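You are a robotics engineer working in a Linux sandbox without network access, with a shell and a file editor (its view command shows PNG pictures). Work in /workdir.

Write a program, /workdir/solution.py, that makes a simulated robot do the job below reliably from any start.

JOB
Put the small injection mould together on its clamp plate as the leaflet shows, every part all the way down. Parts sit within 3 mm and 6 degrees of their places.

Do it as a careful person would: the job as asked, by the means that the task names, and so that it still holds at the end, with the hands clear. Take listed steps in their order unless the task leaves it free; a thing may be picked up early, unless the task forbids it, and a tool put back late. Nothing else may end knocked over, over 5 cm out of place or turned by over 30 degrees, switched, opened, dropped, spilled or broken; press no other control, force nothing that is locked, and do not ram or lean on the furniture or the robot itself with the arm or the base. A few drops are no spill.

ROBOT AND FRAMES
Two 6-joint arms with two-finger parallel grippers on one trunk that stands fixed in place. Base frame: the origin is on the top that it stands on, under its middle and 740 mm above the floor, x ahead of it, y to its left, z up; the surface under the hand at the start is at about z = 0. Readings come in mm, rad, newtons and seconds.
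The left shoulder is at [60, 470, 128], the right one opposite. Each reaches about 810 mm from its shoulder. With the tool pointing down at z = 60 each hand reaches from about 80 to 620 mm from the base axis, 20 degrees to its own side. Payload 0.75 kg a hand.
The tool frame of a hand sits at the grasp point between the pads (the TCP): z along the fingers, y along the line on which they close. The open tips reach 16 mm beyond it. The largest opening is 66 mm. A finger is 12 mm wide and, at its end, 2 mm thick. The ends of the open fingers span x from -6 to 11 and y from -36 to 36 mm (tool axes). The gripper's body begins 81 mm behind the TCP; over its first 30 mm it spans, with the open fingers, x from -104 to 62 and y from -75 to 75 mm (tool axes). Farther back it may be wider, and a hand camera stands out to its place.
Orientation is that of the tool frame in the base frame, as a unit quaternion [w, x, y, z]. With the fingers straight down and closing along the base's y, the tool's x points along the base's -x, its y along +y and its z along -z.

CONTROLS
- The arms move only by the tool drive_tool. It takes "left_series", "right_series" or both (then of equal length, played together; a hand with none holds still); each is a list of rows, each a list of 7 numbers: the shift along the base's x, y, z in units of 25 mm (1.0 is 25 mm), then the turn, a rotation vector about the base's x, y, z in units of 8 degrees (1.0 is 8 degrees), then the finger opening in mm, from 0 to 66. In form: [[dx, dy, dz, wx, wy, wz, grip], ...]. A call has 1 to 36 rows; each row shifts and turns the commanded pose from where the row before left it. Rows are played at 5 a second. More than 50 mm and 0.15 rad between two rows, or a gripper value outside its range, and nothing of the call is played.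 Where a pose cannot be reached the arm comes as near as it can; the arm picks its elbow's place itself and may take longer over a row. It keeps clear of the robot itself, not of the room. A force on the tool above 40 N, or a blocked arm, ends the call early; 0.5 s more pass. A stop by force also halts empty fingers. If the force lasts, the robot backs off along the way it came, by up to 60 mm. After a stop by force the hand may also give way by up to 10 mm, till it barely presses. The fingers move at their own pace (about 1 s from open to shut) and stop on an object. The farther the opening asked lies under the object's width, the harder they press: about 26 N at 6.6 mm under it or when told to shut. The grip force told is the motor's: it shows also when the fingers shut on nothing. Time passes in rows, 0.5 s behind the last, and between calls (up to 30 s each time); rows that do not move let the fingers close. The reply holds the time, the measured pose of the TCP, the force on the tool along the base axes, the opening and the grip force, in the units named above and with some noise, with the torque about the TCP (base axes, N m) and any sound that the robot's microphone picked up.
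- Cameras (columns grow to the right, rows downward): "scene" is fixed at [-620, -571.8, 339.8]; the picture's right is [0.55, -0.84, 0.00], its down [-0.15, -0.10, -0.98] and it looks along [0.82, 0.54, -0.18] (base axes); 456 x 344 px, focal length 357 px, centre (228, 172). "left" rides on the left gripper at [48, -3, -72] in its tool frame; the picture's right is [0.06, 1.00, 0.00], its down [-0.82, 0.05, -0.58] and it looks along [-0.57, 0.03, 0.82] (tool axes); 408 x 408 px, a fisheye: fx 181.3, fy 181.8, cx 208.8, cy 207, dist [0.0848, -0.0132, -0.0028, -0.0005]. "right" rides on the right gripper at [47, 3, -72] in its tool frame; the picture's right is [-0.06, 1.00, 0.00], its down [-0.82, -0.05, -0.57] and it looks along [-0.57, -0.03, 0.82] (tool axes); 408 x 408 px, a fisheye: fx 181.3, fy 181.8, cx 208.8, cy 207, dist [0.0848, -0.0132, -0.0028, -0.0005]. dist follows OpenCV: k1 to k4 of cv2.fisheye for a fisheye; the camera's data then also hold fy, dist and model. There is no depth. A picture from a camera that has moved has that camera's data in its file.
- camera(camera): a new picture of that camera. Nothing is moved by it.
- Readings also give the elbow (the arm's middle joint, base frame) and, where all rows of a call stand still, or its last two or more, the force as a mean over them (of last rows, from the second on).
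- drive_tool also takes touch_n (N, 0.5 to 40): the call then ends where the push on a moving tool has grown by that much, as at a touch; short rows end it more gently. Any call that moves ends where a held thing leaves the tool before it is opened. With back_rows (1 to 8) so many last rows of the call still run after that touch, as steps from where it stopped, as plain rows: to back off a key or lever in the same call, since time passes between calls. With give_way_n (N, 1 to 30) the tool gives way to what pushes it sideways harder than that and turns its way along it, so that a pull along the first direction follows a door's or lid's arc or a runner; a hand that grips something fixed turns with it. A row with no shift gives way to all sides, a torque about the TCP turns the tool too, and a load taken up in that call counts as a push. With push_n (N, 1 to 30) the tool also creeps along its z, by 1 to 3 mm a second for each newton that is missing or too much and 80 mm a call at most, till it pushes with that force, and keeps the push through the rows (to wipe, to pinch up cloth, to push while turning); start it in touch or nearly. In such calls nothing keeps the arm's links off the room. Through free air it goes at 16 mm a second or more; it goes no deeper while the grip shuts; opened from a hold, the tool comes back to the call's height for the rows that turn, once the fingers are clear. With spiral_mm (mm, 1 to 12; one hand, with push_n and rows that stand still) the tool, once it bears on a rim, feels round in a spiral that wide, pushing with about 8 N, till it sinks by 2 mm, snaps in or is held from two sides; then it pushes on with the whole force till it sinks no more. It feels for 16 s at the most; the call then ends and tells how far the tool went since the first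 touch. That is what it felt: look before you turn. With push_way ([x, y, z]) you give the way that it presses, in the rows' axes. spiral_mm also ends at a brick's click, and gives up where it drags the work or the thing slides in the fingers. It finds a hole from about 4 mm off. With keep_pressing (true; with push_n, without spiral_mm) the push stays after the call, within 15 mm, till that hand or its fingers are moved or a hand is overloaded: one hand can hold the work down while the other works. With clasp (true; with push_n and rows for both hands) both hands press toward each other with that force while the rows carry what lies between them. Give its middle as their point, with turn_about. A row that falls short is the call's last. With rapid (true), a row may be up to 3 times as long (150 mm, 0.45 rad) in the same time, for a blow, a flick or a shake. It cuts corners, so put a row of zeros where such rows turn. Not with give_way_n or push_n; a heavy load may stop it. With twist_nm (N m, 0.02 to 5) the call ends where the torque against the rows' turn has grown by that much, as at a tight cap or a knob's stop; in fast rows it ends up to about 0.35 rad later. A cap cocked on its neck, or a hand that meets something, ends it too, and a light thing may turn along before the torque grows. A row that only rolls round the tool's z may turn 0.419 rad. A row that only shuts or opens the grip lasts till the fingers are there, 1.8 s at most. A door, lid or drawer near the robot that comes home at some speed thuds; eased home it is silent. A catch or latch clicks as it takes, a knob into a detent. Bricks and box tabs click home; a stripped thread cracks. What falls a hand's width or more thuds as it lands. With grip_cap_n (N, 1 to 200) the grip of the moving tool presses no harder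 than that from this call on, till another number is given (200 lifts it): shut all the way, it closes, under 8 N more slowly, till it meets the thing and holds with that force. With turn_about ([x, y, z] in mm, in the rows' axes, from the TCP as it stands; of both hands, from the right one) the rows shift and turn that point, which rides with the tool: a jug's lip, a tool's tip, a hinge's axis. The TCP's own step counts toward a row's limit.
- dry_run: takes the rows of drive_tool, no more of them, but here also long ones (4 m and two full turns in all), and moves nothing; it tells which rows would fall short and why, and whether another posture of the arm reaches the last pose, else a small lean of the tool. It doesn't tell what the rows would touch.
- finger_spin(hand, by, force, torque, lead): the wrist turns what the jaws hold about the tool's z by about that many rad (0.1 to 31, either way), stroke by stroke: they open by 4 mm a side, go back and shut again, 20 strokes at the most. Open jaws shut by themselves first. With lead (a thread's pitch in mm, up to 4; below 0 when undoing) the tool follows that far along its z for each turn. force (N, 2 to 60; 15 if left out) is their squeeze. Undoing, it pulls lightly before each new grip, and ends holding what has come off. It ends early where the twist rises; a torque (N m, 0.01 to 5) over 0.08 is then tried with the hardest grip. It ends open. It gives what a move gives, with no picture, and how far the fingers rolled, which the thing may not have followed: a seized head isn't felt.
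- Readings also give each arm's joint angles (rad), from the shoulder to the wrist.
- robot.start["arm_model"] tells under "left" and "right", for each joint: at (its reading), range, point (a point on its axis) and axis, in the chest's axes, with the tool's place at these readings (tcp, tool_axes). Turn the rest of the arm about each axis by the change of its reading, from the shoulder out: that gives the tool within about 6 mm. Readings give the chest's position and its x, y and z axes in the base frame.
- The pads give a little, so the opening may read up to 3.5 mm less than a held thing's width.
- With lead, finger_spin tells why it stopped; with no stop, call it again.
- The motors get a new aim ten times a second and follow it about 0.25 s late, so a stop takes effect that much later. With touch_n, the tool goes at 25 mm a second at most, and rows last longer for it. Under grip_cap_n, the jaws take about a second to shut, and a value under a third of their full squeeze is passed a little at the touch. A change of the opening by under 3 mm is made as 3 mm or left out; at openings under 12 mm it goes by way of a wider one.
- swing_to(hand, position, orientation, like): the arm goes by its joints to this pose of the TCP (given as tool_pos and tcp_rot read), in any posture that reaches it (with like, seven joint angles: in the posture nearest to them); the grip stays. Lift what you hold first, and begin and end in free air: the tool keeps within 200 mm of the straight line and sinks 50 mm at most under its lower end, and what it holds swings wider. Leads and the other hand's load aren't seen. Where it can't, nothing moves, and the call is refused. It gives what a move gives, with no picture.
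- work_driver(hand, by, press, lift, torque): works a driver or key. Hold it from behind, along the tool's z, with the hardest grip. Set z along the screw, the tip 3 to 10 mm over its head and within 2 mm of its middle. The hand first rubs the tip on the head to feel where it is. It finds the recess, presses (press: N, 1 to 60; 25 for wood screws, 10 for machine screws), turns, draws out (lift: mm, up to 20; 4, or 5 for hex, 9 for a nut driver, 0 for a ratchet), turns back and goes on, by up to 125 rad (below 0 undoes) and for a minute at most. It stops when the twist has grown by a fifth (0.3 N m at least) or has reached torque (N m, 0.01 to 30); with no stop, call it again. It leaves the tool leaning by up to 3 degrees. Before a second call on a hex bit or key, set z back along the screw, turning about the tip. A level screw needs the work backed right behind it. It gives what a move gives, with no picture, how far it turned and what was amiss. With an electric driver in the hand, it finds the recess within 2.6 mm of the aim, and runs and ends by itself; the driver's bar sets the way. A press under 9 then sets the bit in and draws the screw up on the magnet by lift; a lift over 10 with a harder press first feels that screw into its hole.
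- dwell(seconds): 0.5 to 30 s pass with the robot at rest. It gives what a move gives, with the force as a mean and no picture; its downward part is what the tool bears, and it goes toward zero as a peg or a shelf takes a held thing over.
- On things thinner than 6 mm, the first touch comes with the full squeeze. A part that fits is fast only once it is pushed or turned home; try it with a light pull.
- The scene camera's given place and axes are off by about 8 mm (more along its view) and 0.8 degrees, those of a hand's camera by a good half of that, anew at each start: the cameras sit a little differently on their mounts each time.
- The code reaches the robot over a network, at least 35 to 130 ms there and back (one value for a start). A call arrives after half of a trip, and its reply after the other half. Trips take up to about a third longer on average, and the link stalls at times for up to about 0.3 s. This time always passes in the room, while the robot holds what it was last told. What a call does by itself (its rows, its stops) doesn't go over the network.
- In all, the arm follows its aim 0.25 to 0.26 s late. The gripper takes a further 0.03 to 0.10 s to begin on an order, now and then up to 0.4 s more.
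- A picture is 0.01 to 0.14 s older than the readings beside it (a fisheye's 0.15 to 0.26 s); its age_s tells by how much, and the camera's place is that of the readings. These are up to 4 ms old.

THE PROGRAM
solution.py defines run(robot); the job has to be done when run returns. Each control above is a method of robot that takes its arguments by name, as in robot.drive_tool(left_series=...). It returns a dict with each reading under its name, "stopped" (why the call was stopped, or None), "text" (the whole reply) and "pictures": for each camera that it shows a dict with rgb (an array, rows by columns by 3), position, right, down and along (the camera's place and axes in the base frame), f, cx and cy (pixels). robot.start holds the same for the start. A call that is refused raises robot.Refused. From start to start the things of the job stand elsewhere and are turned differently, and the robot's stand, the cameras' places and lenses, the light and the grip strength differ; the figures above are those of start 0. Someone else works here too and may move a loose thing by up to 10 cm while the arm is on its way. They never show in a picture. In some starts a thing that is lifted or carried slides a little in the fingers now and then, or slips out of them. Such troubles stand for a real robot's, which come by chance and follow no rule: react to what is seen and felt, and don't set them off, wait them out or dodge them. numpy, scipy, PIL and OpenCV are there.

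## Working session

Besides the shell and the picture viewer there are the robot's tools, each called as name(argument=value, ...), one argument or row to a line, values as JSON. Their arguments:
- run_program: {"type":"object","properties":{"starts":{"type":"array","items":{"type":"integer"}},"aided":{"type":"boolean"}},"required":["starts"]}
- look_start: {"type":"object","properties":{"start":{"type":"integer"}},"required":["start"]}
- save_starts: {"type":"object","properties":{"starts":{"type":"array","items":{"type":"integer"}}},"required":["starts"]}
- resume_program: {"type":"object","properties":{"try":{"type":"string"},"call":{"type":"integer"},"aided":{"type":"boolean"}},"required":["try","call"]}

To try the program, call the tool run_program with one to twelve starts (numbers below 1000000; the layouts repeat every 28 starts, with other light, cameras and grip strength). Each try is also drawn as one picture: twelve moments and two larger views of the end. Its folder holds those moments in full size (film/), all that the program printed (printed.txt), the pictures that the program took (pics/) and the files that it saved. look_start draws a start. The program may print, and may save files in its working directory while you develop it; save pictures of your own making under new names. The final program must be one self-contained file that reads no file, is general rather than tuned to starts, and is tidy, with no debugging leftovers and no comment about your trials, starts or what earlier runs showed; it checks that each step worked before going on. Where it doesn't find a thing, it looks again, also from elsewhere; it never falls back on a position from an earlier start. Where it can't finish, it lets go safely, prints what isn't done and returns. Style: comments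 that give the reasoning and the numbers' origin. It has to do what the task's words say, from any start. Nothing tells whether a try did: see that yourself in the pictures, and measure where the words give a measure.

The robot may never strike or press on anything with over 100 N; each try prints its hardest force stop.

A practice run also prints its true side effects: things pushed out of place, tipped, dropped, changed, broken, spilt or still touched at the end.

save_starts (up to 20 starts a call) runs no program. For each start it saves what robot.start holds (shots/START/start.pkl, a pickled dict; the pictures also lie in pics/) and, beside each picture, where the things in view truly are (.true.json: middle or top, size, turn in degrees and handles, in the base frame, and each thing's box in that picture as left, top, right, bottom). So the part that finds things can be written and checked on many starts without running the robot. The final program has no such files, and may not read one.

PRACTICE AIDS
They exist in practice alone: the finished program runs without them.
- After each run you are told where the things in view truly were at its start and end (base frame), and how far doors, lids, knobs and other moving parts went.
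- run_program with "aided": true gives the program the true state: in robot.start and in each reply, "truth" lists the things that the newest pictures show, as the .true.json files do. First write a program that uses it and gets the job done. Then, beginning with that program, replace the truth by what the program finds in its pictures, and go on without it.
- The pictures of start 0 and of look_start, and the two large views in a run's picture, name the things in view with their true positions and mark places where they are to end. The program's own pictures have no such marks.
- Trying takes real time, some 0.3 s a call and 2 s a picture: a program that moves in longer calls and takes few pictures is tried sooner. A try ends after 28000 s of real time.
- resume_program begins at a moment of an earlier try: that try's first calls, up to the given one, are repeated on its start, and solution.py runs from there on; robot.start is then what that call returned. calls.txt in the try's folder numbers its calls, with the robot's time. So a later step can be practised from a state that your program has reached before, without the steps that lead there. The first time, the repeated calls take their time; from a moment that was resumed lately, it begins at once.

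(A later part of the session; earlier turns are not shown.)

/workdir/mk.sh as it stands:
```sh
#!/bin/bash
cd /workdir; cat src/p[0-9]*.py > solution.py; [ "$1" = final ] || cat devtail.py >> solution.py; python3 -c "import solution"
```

```bash
cd /workdir && cat src/p7*.py; cat devtail.py
```

```text
# ---------------------------------------------------------------------------------------------
# The job
# ---------------------------------------------------------------------------------------------

# Where a hand's camera goes to look for things: x, y toward the arm's own side, z.
VIEWS = [(150, 80, 330), (130, 280, 330), (170, 170, 260), (90, 220, 260), (230, 280, 280)]
# Light pushes (N) with a sway (mm), under which a part that binds works its way down.
WRIGGLE = [(6, 6), (12, 6)]


def lever_of(shape):
    """How far from a part's middle a wrong turn of it begins to matter."""
    return {EJECTOR: 17, SPACER: 12}.get(shape, 8 if shape.round else 62)


class Job:
    def __init__(self, robot):
        self.world = World()
        self.arms = [Arm(robot, self.world, name) for name in SIDE]
        self.busy = list(self.arms)  # the arms that are not parked
        for arm in self.arms:
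            self.world.see_fingers(arm, Picture(robot.start["pictures"][arm.name]), arm.gap)

    # Getting about

    def go(self, arm, tool):
        """Bring the tool to a pose above the work."""
        if not arm.synced:
            arm.sync()
        goal = arm.reaches(tool, -0.04)
        if goal is None:
            raise Failed("a pose is out of reach")
        if not arm.move(route(arm, goal), 25 if arm.load() else 40):
            raise Failed("the arm was stopped on its way")

    def rise(self, arm):
        """Straight up until the fingertips, or what they hold, are over all that stands about."""
        clear = max(TRAVEL, *(b.shape.height + 15 for b in self.world.bodies if b.parent is not arm))
        for aside in 0, 15, 30, 0:
            lowest = arm.load().pose()[2, 3] if arm.load() else apply(arm.pose(), 16 * Z)[2]
            if lowest > clear - 12 or arm.move(arm.line(shift(z=clear - lowest) @ arm.pose()), 14):
                return
            self.back_off(arm, aside)  # the robot may be keeping the gripper off its post
        raise Failed("the arm was stopped on its way up")

    @staticmethod
    def back_off(arm, by):
        """A short way toward the open middle of the table, away from the post and the feet."""
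        way = (250, 0) - arm.pose()[:2, 3]
        arm.move(arm.line(shift(*by * way / norm(way), 4) @ arm.pose()), 5, touch=True)

    def park(self, arm):
        side = SIDE[arm.name]
        self.rise(arm)
        self.go(arm, pose(hand_down(-side * 30 * DEG), (250, side * 480, 290)))
        self.busy.remove(arm)

    def take_turn(self, arm):
        """Only one arm is out at a time. It begins with its fingers open."""
        for other in list(self.busy):
            if other is not arm:
                self.park(other)
        self.busy = [arm]
        self.rise(arm)
        if arm.grip < OPEN:
            arm.set_grip(OPEN)

    # Finding things

    def view(self, arm, x, y, z):
        """Look from a place of the camera, with the fingers toward the other arm."""
        self.take_turn(arm)
        self.go(arm, pose(hand_down(-SIDE[arm.name] * 90 * DEG), (x, y, z)) @ shift(*-arm.nominal_mount[:3, 3]))
        return arm.look()

    def survey(self):
        for arm in self.arms[::-1]:
            self.park(arm)
        for arm in self.arms:
            for x, y, z in VIEWS[:2]:
                self.view(arm, x, SIDE[arm.name] * y, z)

    def inspect(self, body):
        """Tell which way up a fallen part lies, by a look from near by and from its side."""
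        near, options = body.pose(), []
        for arm, yaw, back in itertools.product(self.arms, (90, -90, 0, 180), (45, 75, 105, 135)):
            # The part stays on the camera's axis, between the fingers. Plates show only from aside.
            grip = pose(hand_down(yaw * DEG), Z * body.shape.height) @ shift(*-back * arm.nominal_mount[:3, 2])
            if body.shape.radius < 40 or abs(yaw) == 90 and back > 100:
                cost = stand_cost(arm, near, body.shape, grip, OPEN, max(0, TRAVEL - near[2, 3] - back), [])
                options.append((cost + back / 20 + (arm not in self.busy), arm, near @ grip))
        cost, arm, tool = min(options, key=lambda option: option[0])
        if cost < 30:
            self.take_turn(arm)
            self.go(arm, shift(z=max(0, TRAVEL + 16 - tool[2, 3])) @ tool)
            arm.move(arm.line(tool), 20)
            body.lost = True
            arm.look()

    def find(self, part):
        """The bodies of a kind that are yet to be fitted, after looking from place to place until
        there is one. One that has fallen comes first: it may lie in the others' way."""
        bodies = [b for b in self.world.bodies if b.shape.part is part]
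        bodies = [b for b in bodies if b.fallen] or bodies
        views = [(arm, x, SIDE[arm.name] * y, z) for arm in self.arms for x, y, z in VIEWS]
        last = next((b.pose() for b in bodies if b.known()), np.eye(4))
        views.sort(key=lambda view: norm(last[:2, 3] - view[1:3]))
        if bodies[0].fallen:
            views.insert(0, (self.busy[0], *last[:2, 3], 240))
        for k, view in enumerate([None] + views + views):
            if k == len(views) + 1 and part is not self.world.mould.shape:
                bodies[0].drop(last)  # something may have knocked it over
            try:
                if view:
                    self.view(*view)
                for body in bodies:
                    if body.fallen and not body.lost:
                        self.inspect(body)
            except Failed:
                continue
            found = [b for b in bodies if b.known() and not b.lost and not (b.parent and b.parent.lost)]
            if found:
                return found
        raise Failed(f"no {part.name} is to be seen")

    def plan(self, part, seat):
        """Choose the arm, the part, the grips for taking and for putting, and a spot on the table
        if it can't go straight to its seat: it has to be righted, or no arm gets it there in one go."""
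        self.find(self.world.mould.shape)
        bodies, seat = self.find(part), self.world.mould.pose() @ seat
        first = bodies[0]
        spots = free_spots(self.world, first, (seat[:2, 3] + first.pose()[:2, 3]) / 2)[:12:3]

        def goals(body, spots):
            if body.shape is part:
                return [seat]
            return [spot @ flat(0, 0, k * 30 * DEG) @ body.shape.righted for spot in spots for k in range(12)]

        options = []
        for body, arm in itertools.product(bodies, self.arms):
            cost, goal, take, put = best_plan(arm, body, body.pose(), goals(body, spots))
            options.append((cost, arm, body, take, put, None if goal is seat else goal))
        if min(option[0] for option in options) > 30:
            for spot in [spot @ flat(0, 0, k * 60 * DEG) for spot in spots for k in range(1 if first.shape.round else 3)]:
                onward = min(best_plan(arm, first, spot, goals(first, [spot]))[0] for arm in self.arms)
                for arm in self.arms:
                    cost, _, take, put = best_plan(arm, first, first.pose(), [spot])
                    options.append((cost + onward + 15, arm, first, take, put, spot))
        cost, *plan = min(options, key=lambda option: option[0] + (option[1] not in self.busy))
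        note("cost", cost, [round(o[0], 1) for o in options[:4]])
        if cost > 300:
            raise Failed(f"there is no way to carry the {part.name}")
        return plan

    # Handling a part

    def grasp(self, arm, body, grip):
        """Close the fingers on a part, after two looks at it on the way down."""
        shape, carried, planned = body.shape, inverse(grip), body.pose()
        width, tips = GRIPS[shape]
        self.take_turn(arm)

        def check():
            missed, moved = body not in arm.look(), inverse(planned) @ body.pose()
            if missed and body.missed:
                body.drop(planned)  # twice in a row: it no longer stands as it did
            body.missed = missed
            if missed or body.shape is not shape or norm(moved[:2, 3]) > 12 or abs(yaw_of(moved)) > 20 * DEG:
                raise Failed(f"the {shape.name} is not where it was")

        near = max(45, shape.outline[2] - tips + 20)
        self.go(arm, shift(z=max(TRAVEL - planned[2, 3], near)) @ planned @ grip)
        check()
        arm.grip = min(OPEN, width + 16)
        arm.move(arm.line(shift(z=near) @ body.pose() @ grip), 20)
        check()
        lever = 8 if shape.round else 30
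        if shape.outline[2] - tips > 6:
            arm.line_up(carried, shift(z=shape.outline[2] - tips) @ body.pose(), lever, 1.5)
        arm.line_up(carried, body.pose(), lever, 2.0)
        for _ in range(3):
            height = arm.correction(carried, body.pose(), lever)[1]
            if height < 1.5 or not arm.move(arm.sunk(carried, height), 4, touch=True):
                break
        note("pick off", to_twist(inverse(body.pose()) @ arm.pose() @ carried) * (1, 1, 1, 57, 57, 57))
        arm.set_grip(0)
        if abs(arm.gap + 1.5 - width) > 3.5:
            arm.set_grip(width + 16)
            raise Failed(f"the fingers missed the {shape.name}")
        # Closing has centred the part between the pads.
        local = inverse(arm.pose()) @ body.pose()
        local[1, 3] = 0
        body.put(local, arm, np.zeros((6, 6)))
        self.let_slide(body, (1.5, 0.6, 1.5, 0.02, 0.025, 0.02))
        arm.forget(0.3)
        if shape.radius > 50 and distance_to_robot(apply(arm.pose(), envelope(arm)[0])).min() < 8:
            self.back_off(arm, 10)  # a plate that scrapes on an arm's foot tilts in the fingers

    @staticmethod
    def let_slide(body, by):
        """Allow for a held part's having moved between the pads by this much, in tool axes."""
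        a = adjoint(inverse(body.local) @ shift(*PAD))
        body.loosen(a @ np.diag(np.square(by)) @ a.T)

    def measure(self, arm):
        """Look, and make sure of how the held part sits. Returns all that is seen."""
        body = arm.load()
        for slide in (0.3, 0.2, 0.3, 0.004, 0.008, 0.004), (3, 0.3, 3, 0.01, 0.08, 0.01), (7, 0.3, 6, 0.02, 0.2, 0.02):
            self.let_slide(body, slide)
            seen = arm.look()
            if body in seen:
                break
            arm.set_grip(0)  # the opening tells whether it is there at all
        else:
            raise Failed(f"the {body.shape.name} doesn't show in the hand")
        # Held by its top 5 mm, a part tilts at the first touch, so it is put down and taken anew.
        # Only the bush can't stand on the table. A slide under 4.5 mm may be an error of sight.
        tips = apply(inverse(body.local), PAD + 4 * Z)[2]
        if tips > max(GRIPS[body.shape][1] + 4.5, (body.shape.box or [body.shape.height])[-1] - 5) and body.shape is not BUSH:
            raise Failed(f"the {body.shape.name} has slid to the fingertips")
        return seen

    def release(self, arm, shape, *place):
        """Let go of the held part, which then has this shape and place, and rise from it."""
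        body = arm.load()
        arm.set_grip(GRIPS[body.shape][0] + 12)
        body.shape = shape
        body.put(*place)
        arm.forget(0.3)
        self.rise(arm)
        arm.set_grip(OPEN)

    def set_down(self, arm, spot):
        """Put the held part on the table."""
        body = arm.load()
        self.rise(arm)
        self.go(arm, shift(z=TRAVEL) @ spot @ inverse(body.local))
        for _ in range(2):
            arm.move(arm.line(shift(z=-6) @ spot @ inverse(body.local)), 5, touch=True)
            here = body.pose()
            if here[2, 3] < spot[2, 3] + 5:
                break
        else:
            raise Failed(f"something is in the way of the {body.shape.name}")
        shape, here = min(((s, here @ body.shape.rest @ inverse(s.rest)) for s in POSTURES[body.shape.part]),
                          key=lambda option: tilt_of(option[1]))
        self.release(arm, shape, flat(*here[:2, 3], yaw_of(here)), None, ON_TABLE + spread(2, 0, 0, 0.03))

    def empty_hands(self):
        """After a failed step: put down what is held."""
        for arm in self.arms:
            body = arm.load()
            if body:
                side, grip = SIDE[arm.name], inverse(body.local)
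                spots = [spot @ flat(0, 0, turned) for spot in free_spots(self.world, body, (170, side * 200))[:40:4]
                         for turned in (0, np.pi / 2, -np.pi / 2)]
                spots.sort(key=lambda spot: stand_cost(arm, spot, body.shape, grip, OPEN, TRAVEL, [body]))
                for spot in spots[:12:4]:
                    with contextlib.suppress(Failed):
                        self.set_down(arm, spot)
                    if not arm.load():
                        break
                else:
                    raise Failed(f"there is no room to put the {body.shape.name} down")

    def thread(self, arm, seat, meets):
        """Bring the held part over its seat and onto its pins or into its hole. Returns whether
        it went on."""
        body, mould = arm.load(), self.world.mould
        lever = lever_of(body.shape)

        def over():
            q = arm.reaches(self.above(seat, OVER) @ inverse(body.local), -0.04)
            if q is None:
                raise Failed("the seat is out of reach")
            return q

        # A held plate hides the mould, so that is measured from beside it. From there only the
        # waist and the last joint turn, which leaves the other joints' errors as they are.
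        planned = mould.pose()
        self.rise(arm)
        self.go(arm, arm.pose(vantage(arm, over(), mould)))
        note("vantage", self.world.share_from(arm, arm.q, mould), (arm.q - over())[[0, 5]] / DEG)
        if mould not in self.measure(arm) or norm(mould.pose()[:2, 3] - planned[:2, 3]) > 20:
            raise Failed("the clamp plate is not where it was")
        arm.move([np.r_[over()[0], arm.q[1:5], over()[5]]], 20)
        if meets < 100:
            arm.line_up(body.local, self.above(seat, OVER - 8), lever, 3.0)
            self.measure(arm)
        arm.line_up(body.local, self.above(seat, meets), lever, 1.5)
        self.measure(arm)
        miss = arm.line_up(body.local, self.above(seat, meets), lever, 0.5)
        note("miss", miss, "height", self.height(body) - meets)
        # The shoulder alone runs truest, and the first millimetres are the ones that count.
        # The arm gives about 1 mm for each N, so a part that misses bears on the pin with 10 N.
        free = arm.move(arm.sunk(body.local, self.height(body) - meets + 8), 4, touch=True)
        note("engaged", free, self.height(body) - meets)
        if self.height(body) > meets - 4.5:
            # A small part's distance from the camera can be 4 mm off: feel round for the way in.
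            arm.press([(5, 3), (5, 5), (5, 7)], self.height(body) - meets + 5.5)
            note("engaged", False, self.height(body) - meets)
        return self.height(body) < meets - 4.5

    def above(self, seat, height):
        """The pose of a part at this height straight over its seat."""
        return self.world.mould.pose() @ shift(z=height - seat[2, 3]) @ seat

    def height(self, body):
        return (inverse(self.world.mould.pose()) @ body.pose())[2, 3]

    def lower(self, arm, seat):
        """Slide the held part down till it touches. Returns how high over its seat it is felt."""
        body = arm.load()
        # An insert is only set into the mouth of its pocket: pushed hard there, it cocks and jams.
        stop = 7 if body.shape is INSERT else -8
        arm.move(arm.line(self.above(seat, seat[2, 3] + stop) @ inverse(body.local)), 5, touch=True)
        note("lowered", False, self.height(body) - seat[2, 3])
        if body.shape is INSERT:
            # The grip keeps it upright. It slides till the fingertips come down on its flange.
            arm.press(WRIGGLE + [(19, 4), (27, 0)])
            return self.height(body) - seat[2, 3] + GRIPS[INSERT][1] - TOPS[INSERT][1]
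        if self.height(body) - seat[2, 3] > 3:
            arm.press(WRIGGLE)
        felt = self.height(body) - seat[2, 3]
        return max(felt, 0) + 5 if body.shape is BUSH else felt  # the bush slides in the fingers

    def tamp(self, arm, body, grip, force):
        """Press a part down from above: in the fingers it would slide at about 20 N. Returns the
        height at which it is felt afterwards."""
        opening, top = TOPS[body.shape]
        carried = inverse(shift(z=top - GRIPS[body.shape][1]) @ grip)
        arm.grip = opening
        self.go(arm, shift(z=max(20, TRAVEL - self.height(body) - top)) @ body.pose() @ inverse(carried))
        if body.shape.height > top:
            arm.line_up(carried, shift(z=body.shape.height - top) @ body.pose(), 8, 0.6)
        arm.line_up(carried, body.pose(), 8, 1.0)
        arm.move(arm.sunk(carried, arm.correction(carried, body.pose(), 8)[1] + 3), 4, touch=True)
        note("pressed", (inverse(self.world.mould.pose()) @ arm.pose() @ carried)[2, 3])
        arm.press([(force, 0)])
        felt = (inverse(self.world.mould.pose()) @ arm.pose() @ carried)[2, 3]
        note("pressed", felt)
        arm.forget(0.5)
        self.take_turn(arm)
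        return felt

    def sits(self, arm, body, seat, felt):
        """Whether a part that was let go is down on its seat. Both the height at which it was
        felt and the one that is seen may be 2 mm off, and 3 mm and 6 degrees are allowed."""
        mould, shown = self.world.mould, False
        if felt > 4.5:
            return False
        for slant in 0.7, 0.45:
            body.put(shift(z=np.clip(felt, 3, 20)) @ seat, mould, spread(0.9 if body.shape is SPRING else 0.4, 5, 0.3 / body.shape.radius, 0.01))
            arm.move([vantage(arm, arm.q, body, slant)])
            if body in arm.look() and body.support > 0.6:
                shown, off = True, to_twist(inverse(seat) @ body.local)
                note("verify", off * (1, 1, 1, 57, 57, 57), body.support)
                if norm(off[:2]) < 2.5 and abs(off[2]) < (4 if felt < 2.5 else 2) and norm(off[3:5]) < 4 * DEG:
                    return True
        if not shown:
            body.put(shift(z=felt) @ seat, mould, spread(0.5, 2, 0.02, 0.01))
        return not shown and abs(felt) < 2.5

    def place(self, arm, grip, seat, meets):
        """Take the held part to its seat, let go, and make sure that it is all the way down."""
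        body, mould = arm.load(), self.world.mould
        # The part keeps its turn in the hand; a round one is taken to have the planned turn.
        facing = yaw_of(grip @ body.local)
        seat = seat @ flat(0, 0, facing if body.shape.round else np.pi * round(facing / np.pi))
        grip = flat(0, 0, -yaw_of(seat)) @ grip
        for _ in range(3):
            if self.thread(arm, seat, meets):
                felt = self.lower(arm, seat)
                # A plate that stops this high has missed one of its pins; pressing would wedge it.
                if felt < 6 or body.shape.round:
                    break
        else:
            raise Failed(f"the {body.shape.name} doesn't go on")
        note("pressed", felt)
        self.release(arm, body.shape, shift(z=felt) @ seat, mould, spread(0.4, 2, 0.01, 0.01))
        mould.loosen(spread(1.0, 0, 0, 0.01))  # it is light enough to be pushed along
        # A push fit takes up to 25 N, and at 40 N the robot stops by itself.
        forces = [31, 31, 27]
        while not self.sits(arm, body, seat, felt):
            # An insert that has jammed in the mouth of its pocket only comes free upward.
            if not forces or body.shape is INSERT and felt > 6:
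                body.loosen(spread(1.5, 2, 0.04, 0.03))
                raise Failed(f"the {body.shape.name} is not all the way down")
            felt = self.tamp(arm, body, grip, forces.pop()) - seat[2, 3]
        self.world.bodies.remove(body)
        mould.shape.parts.append((body.shape, seat[:3, 3]))

    def withdraw(self, arm):
        """At the end: take the hand clear. A load that found no room is let down where it is."""
        try:
            if arm.load():
                arm.move(arm.line(shift(z=-arm.load().pose()[2, 3] - 6) @ arm.pose()), 5, touch=True)
                self.release(arm, arm.load().shape, arm.load().pose(), None, ASKEW)
            self.park(arm)
        except Failed as failure:
            print(f"The {arm.name} hand could not be parked ({failure}).")

    def fit_part(self, part, x, z, meets):
        seat, reason = shift(x, 0, z), "it was only moved about"
        for _ in range(12):
            arm, body, take, put, spot = self.plan(part, seat)
            try:
                self.grasp(arm, body, take)
                self.rise(arm)
                self.measure(arm)
                if spot is None:
                    return self.place(arm, put, seat, meets)
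                self.set_down(arm, spot @ flat(0, 0, yaw_of(put @ body.local)))
            except Failed as failure:
                reason = failure
                note("FAILED", failure)
            self.empty_hands()
        raise Failed(reason)


def run(robot):
    job = Job(robot)
    try:
        job.survey()
        for step in STEPS:
            job.fit_part(*step)
    except Failed as failure:
        left = ", ".join(step[0].name for step in STEPS[len(job.world.mould.shape.parts) - 1:])
        print(f"Not done: {left} ({failure}).")
    for arm in list(job.busy):
        job.withdraw(arm)


# ---- development harness ----
import pickle, traceback, time
np.set_printoptions(precision=2, suppress=True, linewidth=200)
LOG = []
def note(*a):
    t = ' '.join(f'{x:.2f}' if isinstance(x, float) else str(x) for x in a)
    LOG.append(('note', t))
class Spy:
    def __init__(s, r): s.r = r; s.start = r.start; s.Refused = r.Refused; s.n = 0; LOG.append(('start', dict(r.start)))
    def __getattr__(s, k):
        def f(**kw):
            try: r = getattr(s.r, k)(**kw); s.n += 1
            except s.r.Refused as e: note('REFUSED', s.n, k, e); raise
            LOG.append(('call', k, kw, dict(r), s.n))
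            odd = [x for x in r['text'].split('\n') if not x.startswith(('time_s', 'left_', 'right_', 'chest', 'left joints allow', 'right joints allow', 'stops so far'))]
            if k != 'camera' and (odd or r['stopped']) and 'changed by as much as was asked' not in str(r['stopped']): note('ODD', s.n, r['stopped'], odd)
            return r
        return f
def _wrap(cls, name, fn):
    old = getattr(cls, name)
    def new(self, *a, **k):
        out = old(self, *a, **k); fn(self, out, *a, **k); return out
    setattr(cls, name, new)
FITS = {}
_wrap(World, 'fit_widely', lambda w, f, hand, pic, body, *a, **k: FITS.__setitem__(body, f))
def _look(arm, seen):
    w = arm.world; cam = arm.camera.pose()
    n = [e for e in LOG if e[0] == 'call'][-1][4]
    LOG.append(('state', n, arm.name, cam, arm.camera.local.copy(), arm.gap, [(b.shape.name, b.pose() @ getattr(b.shape, 'rest', np.eye(4)) if b.known() else None, b.lost, b in seen) for b in w.bodies], arm.errors.copy(), len(w.mould.shape.parts)))
    note('  look', n, arm.name[0], ' '.join(f"{b.shape.name[:2]+b.shape.name.split()[-1][:2]}{'' if b in seen else '?'}:{f.support:.2f}/{f.surprise:.1f}" for b, f in FITS.items() if f.seen >= (16 if f.share > .25 else 70) and b.shape is not None and b.shape.name != 'fingers'))
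    FITS.clear()
    for b in w.bodies:
        if b.parent is arm: note('    held', b.local[:3, 3], rotvec(b.local[:3, :3] @ b.held0[:3, :3].T) / DEG, 'gap', arm.gap)
_wrap(Arm, 'look', _look)
_wrap(Body, 'put', lambda b, o, local, *a: setattr(b, 'held0', local))
_wrap(Arm, 'move', lambda arm, o, path, *a, **k: LOG.append(('move', arm.name, np.array(path)[-1], arm.q.copy(), arm.aim.copy(), arm.lag.copy(), a)))
_wrap(Job, 'plan', lambda j, p, shape, seat: note('PLAN', shape.name, seat[0, 3], p[0].name, 'RELAY' if p[4] is not None else '', 'pitch', float(np.arccos(-p[2][2, 2]) / DEG), 'at', p[1].pose()[:3, 3], 'posture', TIPPED.index(p[1].shape) if p[1].shape in TIPPED else -1, 'to', p[4] if p[4] is None else (p[4][:3, 3], round(float(tilt_of(p[4]) / DEG))), 'clamp', j.world.mould.pose()[:2, 3]))
import io
globals().update({f'_T{i}': t for i, t in enumerate(TIPPED)})
def _names(): return {id(v): k for k, v in globals().items() if isinstance(v, (Shape, Tipped, type)) and getattr(v, '__module__', __name__) == Shape.__module__}
def snap(job, why):
    names = _names()
    class P(pickle.Pickler):
        def persistent_id(s, o):
            if id(o) in names: return names[id(o)]
            if isinstance(o, Spy): return '_robot'
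            if isinstance(o, Picture): return '_picture'
    f = io.BytesIO(); P(f, 4).dump(job)
    LOG.append(('snap', job.arms[0].robot.n, why, f.getvalue()))
def unsnap(data, robot, picture):
    class U(pickle.Unpickler):
        def persistent_load(s, k): return robot if k == '_robot' else picture if k == '_picture' else globals()[k]
    return U(io.BytesIO(data)).load()
def _before(cls, name):
    old = getattr(cls, name)
    def new(self, *a, **k): snap(self, name); return old(self, *a, **k)
    setattr(cls, name, new)
_before(Job, 'plan'); _before(Job, 'empty_hands')
def resumed(robot, runname, call):
    L = pickle.load(open(f'/workdir/runs/{runname}/log.pkl', 'rb'))
    e = [e for e in L if e[0] == 'snap' and e[1] == call][0]
    pic = [e[3]['pictures'] for e in L if e[0] == 'call' and e[1] == 'camera'][-1]
    job = unsnap(e[3], robot, Picture(list(pic.values())[0])); robot.n = call
    return job
_run = run
def run(robot):
    try: _run(Spy(robot))
    except Exception: note(traceback.format_exc()); print(traceback.format_exc()[-600:])
    finally:
        pickle.dump(LOG, open('log.pkl', 'wb'))
        open('notes.txt', 'w').write('\n'.join(e[1] for e in LOG if e[0] == 'note') + '\n')
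```

```bash
cd /workdir && ./mk.sh && tail -5 solution.py && df -h /workdir | tail -1 && du -sh runs
```

```text
    try: _run(Spy(robot))
    except Exception: note(traceback.format_exc()); print(traceback.format_exc()[-600:])
    finally:
        pickle.dump(LOG, open('log.pkl', 'wb'))
        open('notes.txt', 'w').write('\n'.join(e[1] for e in LOG if e[0] == 'note') + '\n')
/dev/vda        252G  2.9G   79G   4% /
1.5G	runs
```

run_program(
  starts=[213,214,215,216,217,218,219,220,221,222,223,224],
)

```text
start 213: the program ran to its end; ended at 833 s after 353 calls; force stops 1, the hardest at 40 N; side effects: none; picture: runs/031_start213/film.png
truly, at the start (base frame, mm): mould clamp plate middle [163.0, 16.0, 54.0], turned -95.0 degrees; spacer block middle [21.0, 121.0, 22.0], turned -127.0 degrees; spacer block middle [11.0, 259.0, 22.0], turned -63.0 degrees; ejector pin plate middle [105.0, 217.0, 39.0], turned -107.0 degrees; return spring middle [36.0, -154.0, 31.0], turned -93.0 degrees; return spring middle [34.0, -192.0, 31.0], turned -93.0 degrees; core plate middle [226.0, 211.0, 10.0], turned -71.0 degrees; core insert middle [132.0, -163.0, 12.0], turned -90.0 degrees; core insert middle [243.0, -90.0, 12.0], turned -126.0 degrees; cavity plate middle [218.0, -264.0, 11.0], turned -85.0 degrees; sprue bush middle [32.0, -234.0, 30.0], turned -93.0 degrees; locating ring middle [137.0, -321.0, 6.0], turned -84.0 degrees; mould leaflet middle [430.0, 117.0, 133.0], turned -93.0 degrees; parts block middle [34.0, -196.0, 13.0], turned -93.0 degrees
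truly, at the end (base frame, mm): mould clamp plate middle [161.0, 10.0, 54.0], turned -95.0 degrees; spacer block middle [156.0, -52.0, 38.0], turned -95.0 degrees; spacer block middle [167.0, 71.0, 38.0], turned -95.0 degrees; ejector pin plate middle [161.0, 9.0, 55.0], turned -95.0 degrees; return spring middle [158.0, -28.0, 45.0], turned -95.0 degrees; core plate middle [162.0, 9.0, 70.0], turned -95.0 degrees; core insert middle [163.0, 29.0, 82.0], turned -132.0 degrees; cavity plate middle [161.0, 10.0, 91.0], turned -95.0 degrees; sprue bush middle [161.0, 9.0, 98.0], turned -102.0 degrees; locating ring middle [161.0, 10.0, 108.0], turned -89.0 degrees; mould leaflet middle [430.0, 117.0, 133.0], turned -93.0 degrees; parts block middle [33.0, -195.0, 13.0], turned -92.0 degrees

start 214: the program ran to its end; ended at 797 s after 355 calls; force stops 1, the hardest at 40 N; side effects: none; picture: runs/031_start214/film.png
truly, at the start (base frame, mm): mould clamp plate middle [156.0, 4.0, 54.0], turned -69.0 degrees; spacer block middle [17.0, 81.0, 22.0], turned -100.0 degrees; spacer block middle [34.0, 221.0, 22.0], turned -94.0 degrees; ejector pin plate middle [124.0, 225.0, 39.0], turned -82.0 degrees; return spring middle [9.0, -234.0, 31.0], turned -101.0 degrees; return spring middle [2.0, -271.0, 31.0], turned -101.0 degrees; core plate middle [247.0, 224.0, 10.0], turned -67.0 degrees; core insert middle [168.0, -139.0, 12.0], turned -96.0 degrees; core insert middle [-13.0, -179.0, 12.0], turned -81.0 degrees; cavity plate middle [243.0, -324.0, 11.0], turned -90.0 degrees; sprue bush middle [-6.0, -312.0, 30.0], turned -101.0 degrees; locating ring middle [96.0, -312.0, 6.0], turned -101.0 degrees; mould leaflet middle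 [469.0, -4.0, 133.0], turned -100.0 degrees
truly, at the end (base frame, mm): mould clamp plate middle [154.0, -3.0, 54.0], turned -69.0 degrees; spacer block middle [176.0, -61.0, 38.0], turned -69.0 degrees; spacer block middle [132.0, 55.0, 38.0], turned -69.0 degrees; ejector pin plate middle [154.0, -3.0, 55.0], turned -70.0 degrees; return spring middle [141.0, 33.0, 45.0], turned -105.0 degrees; return spring middle [167.0, -37.0, 45.0], turned -105.0 degrees; core plate middle [154.0, -3.0, 70.0], turned -69.0 degrees; core insert middle [147.0, 16.0, 82.0], turned -63.0 degrees; cavity plate middle [154.0, -3.0, 91.0], turned -69.0 degrees; sprue bush middle [154.0, -3.0, 98.0], turned -95.0 degrees; locating ring middle [154.0, -3.0, 108.0], turned -95.0 degrees; parts block middle [2.0, -275.0, 13.0], turned -102.0 degrees; brass bush middle [606.0, -512.0, 15.0], turned 0.0 degrees

start 215: the program ran to its end; ended at 906 s after 399 calls; force stops 2, the hardest at 40 N; side effects: none; picture: runs/031_start215/film.png
truly, at the start (base frame, mm): mould clamp plate middle [131.0, 63.0, 54.0], turned -110.0 degrees; spacer block middle [79.0, 211.0, 22.0], turned -60.0 degrees; spacer block middle [-23.0, 250.0, 22.0], turned -88.0 degrees; ejector pin plate middle [153.0, 307.0, 39.0], turned -64.0 degrees; return spring middle [37.0, -154.0, 31.0], turned -115.0 degrees; return spring middle [21.0, -189.0, 31.0], turned -115.0 degrees; core plate middle [259.0, 268.0, 10.0], turned -83.0 degrees; core insert middle [235.0, -13.0, 12.0], turned -110.0 degrees; core insert middle [172.0, -187.0, 12.0], turned -68.0 degrees; cavity plate middle [261.0, -212.0, 11.0], turned -85.0 degrees; sprue bush middle [4.0, -227.0, 30.0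], turned -115.0 degrees; locating ring middle [164.0, -250.0, 6.0], turned -109.0 degrees; mould leaflet middle [471.0, 114.0, 133.0], turned -103.0 degrees; brass bush middle [554.0, -491.0, 15.0], turned 0.0 degrees; brass bush middle [554.0, -448.0, 15.0], turned 0.0 degrees; brass bush middle [554.0, -411.0, 15.0], turned 0.0 degrees
truly, at the end (base frame, mm): mould clamp plate middle [131.0, 65.0, 54.0], turned -110.0 degrees; spacer block middle [110.0, 6.0, 38.0], turned -109.0 degrees; spacer block middle [152.0, 123.0, 38.0], turned -110.0 degrees; ejector pin plate middle [131.0, 64.0, 55.0], turned -110.0 degrees; core plate middle [131.0, 64.0, 70.0], turned -110.0 degrees; core insert middle [138.0, 83.0, 82.0], turned -103.0 degrees; cavity plate middle [131.0, 64.0, 91.0], turned -110.0 degrees; sprue bush middle [131.0, 64.0, 99.0], turned -122.0 degrees; locating ring middle [130.0, 64.0, 108.0], turned -98.0 degrees; brass bush middle [606.0, -412.0, 15.0], turned 0.0 degrees

start 216: the program ran to its end; ended at 747 s after 341 calls; force stops 2, the hardest at 40 N; side effects: none; picture: runs/031_start216/film.png
truly, at the start (base frame, mm): mould clamp plate middle [155.0, 54.0, 54.0], turned -108.0 degrees; spacer block middle [14.0, 142.0, 22.0], turned -113.0 degrees; spacer block middle [58.0, 268.0, 22.0], turned -89.0 degrees; ejector pin plate middle [169.0, 340.0, 39.0], turned -73.0 degrees; return spring middle [34.0, -114.0, 31.0], turned -83.0 degrees; return spring middle [38.0, -152.0, 31.0], turned -83.0 degrees; core plate middle [272.0, 271.0, 10.0], turned -98.0 degrees; core insert middle [130.0, -107.0, 12.0], turned -117.0 degrees; core insert middle [165.0, -158.0, 12.0], turned -107.0 degrees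; cavity plate middle [271.0, -168.0, 11.0], turned -103.0 degrees; sprue bush middle [44.0, -193.0, 30.0], turned -83.0 degrees; locating ring middle [142.0, -241.0, 6.0], turned -119.0 degrees; mould leaflet middle [450.0, 115.0, 133.0], turned -91.0 degrees; brass bush middle [554.0, -491.0, 15.0], turned 0.0 degrees; brass bush middle [554.0, -448.0, 15.0], turned 0.0 degrees; brass bush middle [554.0, -411.0, 15.0], turned 0.0 degrees
truly, at the end (base frame, mm): mould clamp plate middle [154.0, 50.0, 54.0], turned -108.0 degrees; spacer block middle [174.0, 109.0, 38.0], turned -108.0 degrees; spacer block middle [134.0, -9.0, 38.0], turned -109.0 degrees; ejector pin plate middle [154.0, 50.0, 55.0], turned -108.0 degrees; return spring middle [141.0, 14.0, 45.0], turned -80.0 degrees; return spring middle [165.0, 86.0, 45.0], turned -73.0 degrees; core plate middle [154.0, 49.0, 70.0], turned -108.0 degrees; core insert middle [160.0, 68.0, 82.0], turned -131.0 degrees; core insert middle [147.0, 30.0, 82.0], turned -128.0 degrees; cavity plate middle [154.0, 49.0, 91.0], turned -108.0 degrees; sprue bush middle [154.0, 49.0, 98.0], turned -84.0 degrees; locating ring middle [154.0, 49.0, 108.0], turned -124.0 degrees

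start 217: the program ran to its end; ended at 880 s after 372 calls; force stops 1, the hardest at 40 N; side effects: none; picture: runs/031_start217/film.png
truly, at the start (base frame, mm): mould clamp plate middle [115.0, 51.0, 54.0], turned -85.0 degrees; spacer block middle [-71.0, 177.0, 22.0], turned -103.0 degrees; spacer block middle [-37.0, 227.0, 22.0], turned -91.0 degrees; ejector pin plate middle [44.0, 253.0, 39.0], turned -81.0 degrees; return spring middle [-6.0, -92.0, 31.0], turned -115.0 degrees; return spring middle [-22.0, -127.0, 31.0], turned -115.0 degrees; core plate middle [201.0, 283.0, 10.0], turned -81.0 degrees; core insert middle [66.0, -101.0, 12.0], turned -96.0 degrees; core insert middle [59.0, -164.0, 12.0], turned -101.0 degrees; cavity plate middle [155.0, -146.0, 11.0], turned -71.0 degrees; sprue bush middle [-40.0, -165.0, 30.0], turned -115.0 degrees; locating ring middle [41.0, -317.0, 6.0], turned -82.0 degrees; sensor cover middle [509.0, 511.0, 25.0], turned -89.0 degrees; mould leaflet middle [380.0, 116.0, 133.0], turned -85.0 degrees; sensor cover middle [580.0, 511.0, 25.0], turned -93.0 degrees; parts bin middle [580.0, 540.0, 60.0], turned -89.0 degrees
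truly, at the end (base frame, mm): mould clamp plate middle [115.0, 51.0, 54.0], turned -85.0 degrees; spacer block middle [120.0, -11.0, 38.0], turned -85.0 degrees; spacer block middle [109.0, 112.0, 38.0], turned -85.0 degrees; ejector pin plate middle [115.0, 51.0, 55.0], turned -85.0 degrees; core plate middle [114.0, 51.0, 70.0], turned -85.0 degrees; cavity plate middle [114.0, 51.0, 91.0], turned -85.0 degrees; sprue bush middle [114.0, 50.0, 99.0], turned -114.0 degrees; locating ring middle [114.0, 50.0, 108.0], turned -76.0 degrees; brass bush middle [504.0, -498.0, 15.0], turned 0.0 degrees; brass bush middle [556.0, -462.0, 15.0], turned 0.0 degrees; parts bin middle [580.0, -500.0, 60.0], turned -89.0 degrees; parts bin middle [580.0, 540.0, 60.0], turned -89.0 degrees; mould leaflet middle [380.0, 116.0, 133.0], turned -85.0 degrees

start 218: the program ran to its end; ended at 827 s after 371 calls; force stops 1, the hardest at 40 N; side effects: none; picture: runs/031_start218/film.png
truly, at the start (base frame, mm): mould clamp plate middle [108.0, -10.0, 54.0], turned 90.0 degrees; spacer block middle [226.0, -91.0, 22.0], turned 56.0 degrees; spacer block middle [228.0, -171.0, 22.0], turned 83.0 degrees; ejector pin plate middle [146.0, -271.0, 39.0], turned 114.0 degrees; return spring middle [221.0, 184.0, 31.0], turned 110.0 degrees; return spring middle [208.0, 220.0, 31.0], turned 110.0 degrees; core plate middle [29.0, -281.0, 10.0], turned 101.0 degrees; core insert middle [252.0, 64.0, 12.0], turned 55.0 degrees; core insert middle [107.0, 193.0, 12.0], turned 62.0 degrees; cavity plate middle [-3.0, 213.0, 11.0], turned 105.0 degrees; sprue bush middle [194.0, 259.0, 30.0], turned 110.0 degrees; locating ring middle [103.0, 289.0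, 6.0], turned 92.0 degrees; parts block middle [207.0, 224.0, 13.0], turned 110.0 degrees
truly, at the end (base frame, mm): mould clamp plate middle [108.0, -10.0, 54.0], turned 90.0 degrees; spacer block middle [108.0, -73.0, 38.0], turned 90.0 degrees; spacer block middle [109.0, 51.0, 38.0], turned 90.0 degrees; ejector pin plate middle [108.0, -10.0, 55.0], turned 90.0 degrees; core plate middle [108.0, -10.0, 70.0], turned 90.0 degrees; cavity plate middle [108.0, -10.0, 91.0], turned 90.0 degrees; sprue bush middle [108.0, -10.0, 98.0], turned 98.0 degrees; locating ring middle [108.0, -10.0, 108.0], turned 91.0 degrees; parts block middle [207.0, 223.0, 13.0], turned 110.0 degrees

start 219: the program ran to its end; ended at 842 s after 371 calls; force stops 1, the hardest at 40 N; side effects: none; picture: runs/031_start219/film.png
truly, at the start (base frame, mm): mould clamp plate middle [115.0, 8.0, 54.0], turned 89.0 degrees; spacer block middle [143.0, -144.0, 22.0], turned 97.0 degrees; spacer block middle [236.0, -242.0, 22.0], turned 101.0 degrees; ejector pin plate middle [119.0, -278.0, 39.0], turned 91.0 degrees; return spring middle [259.0, 139.0, 31.0], turned 105.0 degrees; return spring middle [249.0, 176.0, 31.0], turned 105.0 degrees; core plate middle [19.0, -257.0, 10.0], turned 73.0 degrees; core insert middle [221.0, 9.0, 12.0], turned 93.0 degrees; core insert middle [97.0, 142.0, 12.0], turned 93.0 degrees; cavity plate middle [20.0, 209.0, 11.0], turned 105.0 degrees; sprue bush middle [238.0, 216.0, 30.0], turned 105.0 degrees; locating ring middle [207.0, 317.0, 6.0], turned 75.0 degrees; parts block middle [248.0, 180.0, 13.0], turned 105.0 degrees
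truly, at the end (base frame, mm): mould clamp plate middle [114.0, 9.0, 54.0], turned 89.0 degrees; spacer block middle [115.0, 71.0, 38.0], turned 89.0 degrees; spacer block middle [114.0, -53.0, 38.0], turned 89.0 degrees; ejector pin plate middle [114.0, 9.0, 55.0], turned 89.0 degrees; core plate middle [114.0, 9.0, 70.0], turned 89.0 degrees; cavity plate middle [114.0, 9.0, 91.0], turned 89.0 degrees; sprue bush middle [114.0, 9.0, 98.0], turned 110.0 degrees; locating ring middle [114.0, 9.0, 108.0], turned 74.0 degrees; parts block middle [250.0, 179.0, 13.0], turned 106.0 degrees

start 220: the program ran to its end; ended at 805 s after 355 calls; force stops 1, the hardest at 42 N; side effects: none; picture: runs/031_start220/film.png
truly, at the start (base frame, mm): mould clamp plate middle [160.0, -102.0, 54.0], turned 64.0 degrees; spacer block middle [250.0, -246.0, 22.0], turned 106.0 degrees; spacer block middle [259.0, -323.0, 22.0], turned 103.0 degrees; ejector pin plate middle [130.0, -290.0, 39.0], turned 81.0 degrees; return spring middle [313.0, 74.0, 31.0], turned 123.0 degrees; return spring middle [292.0, 106.0, 31.0], turned 123.0 degrees; core plate middle [23.0, -252.0, 10.0], turned 84.0 degrees; core insert middle [279.0, 14.0, 12.0], turned 100.0 degrees; core insert middle [124.0, 158.0, 12.0], turned 95.0 degrees; cavity plate middle [38.0, 185.0, 11.0], turned 78.0 degrees; sprue bush middle [269.0, 141.0, 30.0], turned 123.0 degrees; locating ring middle [249.0, 276.0, 6.0], turned 65.0 degrees
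truly, at the end (base frame, mm): mould clamp plate middle [159.0, -103.0, 54.0], turned 64.0 degrees; spacer block middle [186.0, -47.0, 38.0], turned 64.0 degrees; spacer block middle [132.0, -159.0, 38.0], turned 64.0 degrees; ejector pin plate middle [159.0, -103.0, 55.0], turned 64.0 degrees; core plate middle [159.0, -103.0, 70.0], turned 64.0 degrees; cavity plate middle [159.0, -103.0, 91.0], turned 64.0 degrees; sprue bush middle [159.0, -103.0, 98.0], turned 105.0 degrees; locating ring middle [159.0, -103.0, 108.0], turned 54.0 degrees

start 221: the program ran to its end; ended at 809 s after 359 calls; force stops 3, the hardest at 40 N; side effects: none; picture: runs/031_start221/film.png
truly, at the start (base frame, mm): mould clamp plate middle [101.0, -29.0, 54.0], turned 90.0 degrees; spacer block middle [239.0, -63.0, 22.0], turned 79.0 degrees; spacer block middle [206.0, -135.0, 22.0], turned 129.0 degrees; ejector pin plate middle [117.0, -192.0, 39.0], turned 93.0 degrees; return spring middle [239.0, 70.0, 31.0], turned 69.0 degrees; return spring middle [253.0, 106.0, 31.0], turned 69.0 degrees; core plate middle [3.0, -281.0, 10.0], turned 81.0 degrees; core insert middle [174.0, 123.0, 12.0], turned 76.0 degrees; core insert middle [98.0, 202.0, 12.0], turned 62.0 degrees; cavity plate middle [3.0, 178.0, 11.0], turned 66.0 degrees; sprue bush middle [268.0, 145.0, 30.0], turned 69.0 degrees; locating ring middle [129.0, 328.0, 6.0], turned 64.0 degrees
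truly, at the end (base frame, mm): mould clamp plate middle [100.0, -26.0, 54.0], turned 90.0 degrees; spacer block middle [100.0, 36.0, 38.0], turned 90.0 degrees; spacer block middle [100.0, -88.0, 38.0], turned 90.0 degrees; ejector pin plate middle [100.0, -25.0, 55.0], turned -90.0 degrees; return spring middle [100.0, -64.0, 45.0], turned 40.0 degrees; core plate middle [100.0, -25.0, 70.0], turned 90.0 degrees; cavity plate middle [100.0, -26.0, 91.0], turned 90.0 degrees; sprue bush middle [100.0, -25.0, 98.0], turned 76.0 degrees; locating ring middle [100.0, -26.0, 108.0], turned 64.0 degrees

start 222: the program ran to its end; ended at 803 s after 351 calls; force stops 0; side effects: none; picture: runs/031_start222/film.png
truly, at the start (base frame, mm): mould clamp plate middle [119.0, -13.0, 54.0], turned 99.0 degrees; spacer block middle [130.0, -149.0, 22.0], turned 99.0 degrees; spacer block middle [261.0, -177.0, 22.0], turned 94.0 degrees; ejector pin plate middle [107.0, -296.0, 39.0], turned 103.0 degrees; return spring middle [207.0, 238.0, 31.0], turned 54.0 degrees; return spring middle [230.0, 269.0, 31.0], turned 54.0 degrees; core plate middle [26.0, -251.0, 10.0], turned 91.0 degrees; core insert middle [229.0, 44.0, 12.0], turned 105.0 degrees; core insert middle [98.0, 141.0, 12.0], turned 69.0 degrees; cavity plate middle [0.0, 177.0, 11.0], turned 74.0 degrees; sprue bush middle [254.0, 302.0, 30.0], turned 54.0 degrees; locating ring middle [113.0, 302.0, 6.0], turned 112.0 degrees; parts block middle [232.0, 272.0, 13.0], turned 54.0 degrees
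truly, at the end (base frame, mm): mould clamp plate middle [119.0, -15.0, 54.0], turned 99.0 degrees; spacer block middle [109.0, 46.0, 38.0], turned 99.0 degrees; spacer block middle [128.0, -76.0, 38.0], turned 99.0 degrees; ejector pin plate middle [119.0, -15.0, 55.0], turned 99.0 degrees; core plate middle [119.0, -15.0, 70.0], turned 99.0 degrees; cavity plate middle [119.0, -14.0, 91.0], turned 99.0 degrees; sprue bush middle [119.0, -14.0, 98.0], turned 54.0 degrees; locating ring middle [119.0, -14.0, 108.0], turned 106.0 degrees; parts block middle [232.0, 272.0, 13.0], turned 54.0 degrees

start 223: the program ran to its end; ended at 769 s after 348 calls; force stops 3, the hardest at 40 N; side effects: none; picture: runs/031_start223/film.png
truly, at the start (base frame, mm): mould clamp plate middle [171.0, 35.0, 54.0], turned -76.0 degrees; spacer block middle [60.0, 95.0, 22.0], turned -105.0 degrees; spacer block middle [14.0, 296.0, 22.0], turned -62.0 degrees; ejector pin plate middle [132.0, 290.0, 39.0], turned -72.0 degrees; return spring middle [47.0, -174.0, 31.0], turned -83.0 degrees; return spring middle [51.0, -212.0, 31.0], turned -83.0 degrees; core plate middle [240.0, 307.0, 10.0], turned -109.0 degrees; core insert middle [168.0, -120.0, 12.0], turned -69.0 degrees; core insert middle [13.0, -95.0, 12.0], turned -82.0 degrees; cavity plate middle [274.0, -222.0, 11.0], turned -92.0 degrees; sprue bush middle [56.0, -253.0, 30.0], turned -83.0 degrees; locating ring middle [188.0, -185.0, 6.0], turned -68.0 degrees; brass bush middle [554.0, -461.0, 15.0], turned 0.0 degrees; brass bush middle [554.0, -498.0, 15.0], turned 0.0 degrees; brass bush middle [554.0, -541.0, 15.0], turned 0.0 degrees; sensor cover middle [559.0, 511.0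, 25.0], turned -89.0 degrees
truly, at the end (base frame, mm): mould clamp plate middle [170.0, 31.0, 54.0], turned -76.0 degrees; spacer block middle [185.0, -29.0, 38.0], turned -77.0 degrees; spacer block middle [154.0, 91.0, 38.0], turned -76.0 degrees; ejector pin plate middle [169.0, 31.0, 55.0], turned -75.0 degrees; core plate middle [169.0, 31.0, 70.0], turned -76.0 degrees; core insert middle [174.0, 12.0, 82.0], turned 7.0 degrees; cavity plate middle [170.0, 31.0, 91.0], turned -76.0 degrees; locating ring middle [169.0, 31.0, 108.0], turned -69.0 degrees; parts block middle [53.0, -218.0, 13.0], turned -84.0 degrees

start 224: the program ran to its end; ended at 828 s after 361 calls; force stops 1, the hardest at 40 N; side effects: none; picture: runs/031_start224/film.png
truly, at the start (base frame, mm): mould clamp plate middle [165.0, 9.0, 54.0], turned -65.0 degrees; spacer block middle [17.0, 121.0, 22.0], turned -119.0 degrees; spacer block middle [-10.0, 189.0, 22.0], turned -80.0 degrees; ejector pin plate middle [127.0, 265.0, 39.0], turned -79.0 degrees; return spring middle [0.0, -107.0, 31.0], turned -108.0 degrees; return spring middle [-12.0, -144.0, 31.0], turned -108.0 degrees; core plate middle [243.0, 302.0, 10.0], turned -82.0 degrees; core insert middle [55.0, -112.0, 12.0], turned -83.0 degrees; core insert middle [68.0, -197.0, 12.0], turned -72.0 degrees; cavity plate middle [225.0, -198.0, 11.0], turned -102.0 degrees; sprue bush middle [-24.0, -184.0, 30.0], turned -108.0 degrees; locating ring middle [93.0, -272.0, 6.0], turned -63.0 degrees; sensor cover middle [559.0, 511.0, 25.0], turned -89.0 degrees; sensor cover middle [557.0, 571.0, 25.0], turned -89.0 degrees; sensor cover middle [630.0, 511.0, 25.0], turned -93.0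 degrees; parts bin middle [630.0, 540.0, 60.0], turned -89.0 degrees
truly, at the end (base frame, mm): mould clamp plate middle [164.0, 6.0, 54.0], turned -66.0 degrees; spacer block middle [189.0, -50.0, 38.0], turned -66.0 degrees; spacer block middle [138.0, 62.0, 38.0], turned -66.0 degrees; ejector pin plate middle [164.0, 6.0, 55.0], turned -66.0 degrees; return spring middle [180.0, -28.0, 45.0], turned -13.0 degrees; return spring middle [148.0, 41.0, 45.0], turned -105.0 degrees; core plate middle [164.0, 6.0, 70.0], turned -66.0 degrees; core insert middle [172.0, -12.0, 82.0], turned -88.0 degrees; core insert middle [156.0, 24.0, 82.0], turned -74.0 degrees; cavity plate middle [164.0, 6.0, 91.0], turned -66.0 degrees; sprue bush middle [164.0, 5.0, 98.0], turned -106.0 degrees; locating ring middle [163.0, 6.0, 108.0], turned -72.0 degrees; brass bush middle [606.0, -462.0, 15.0], turned 0.0 degrees
```

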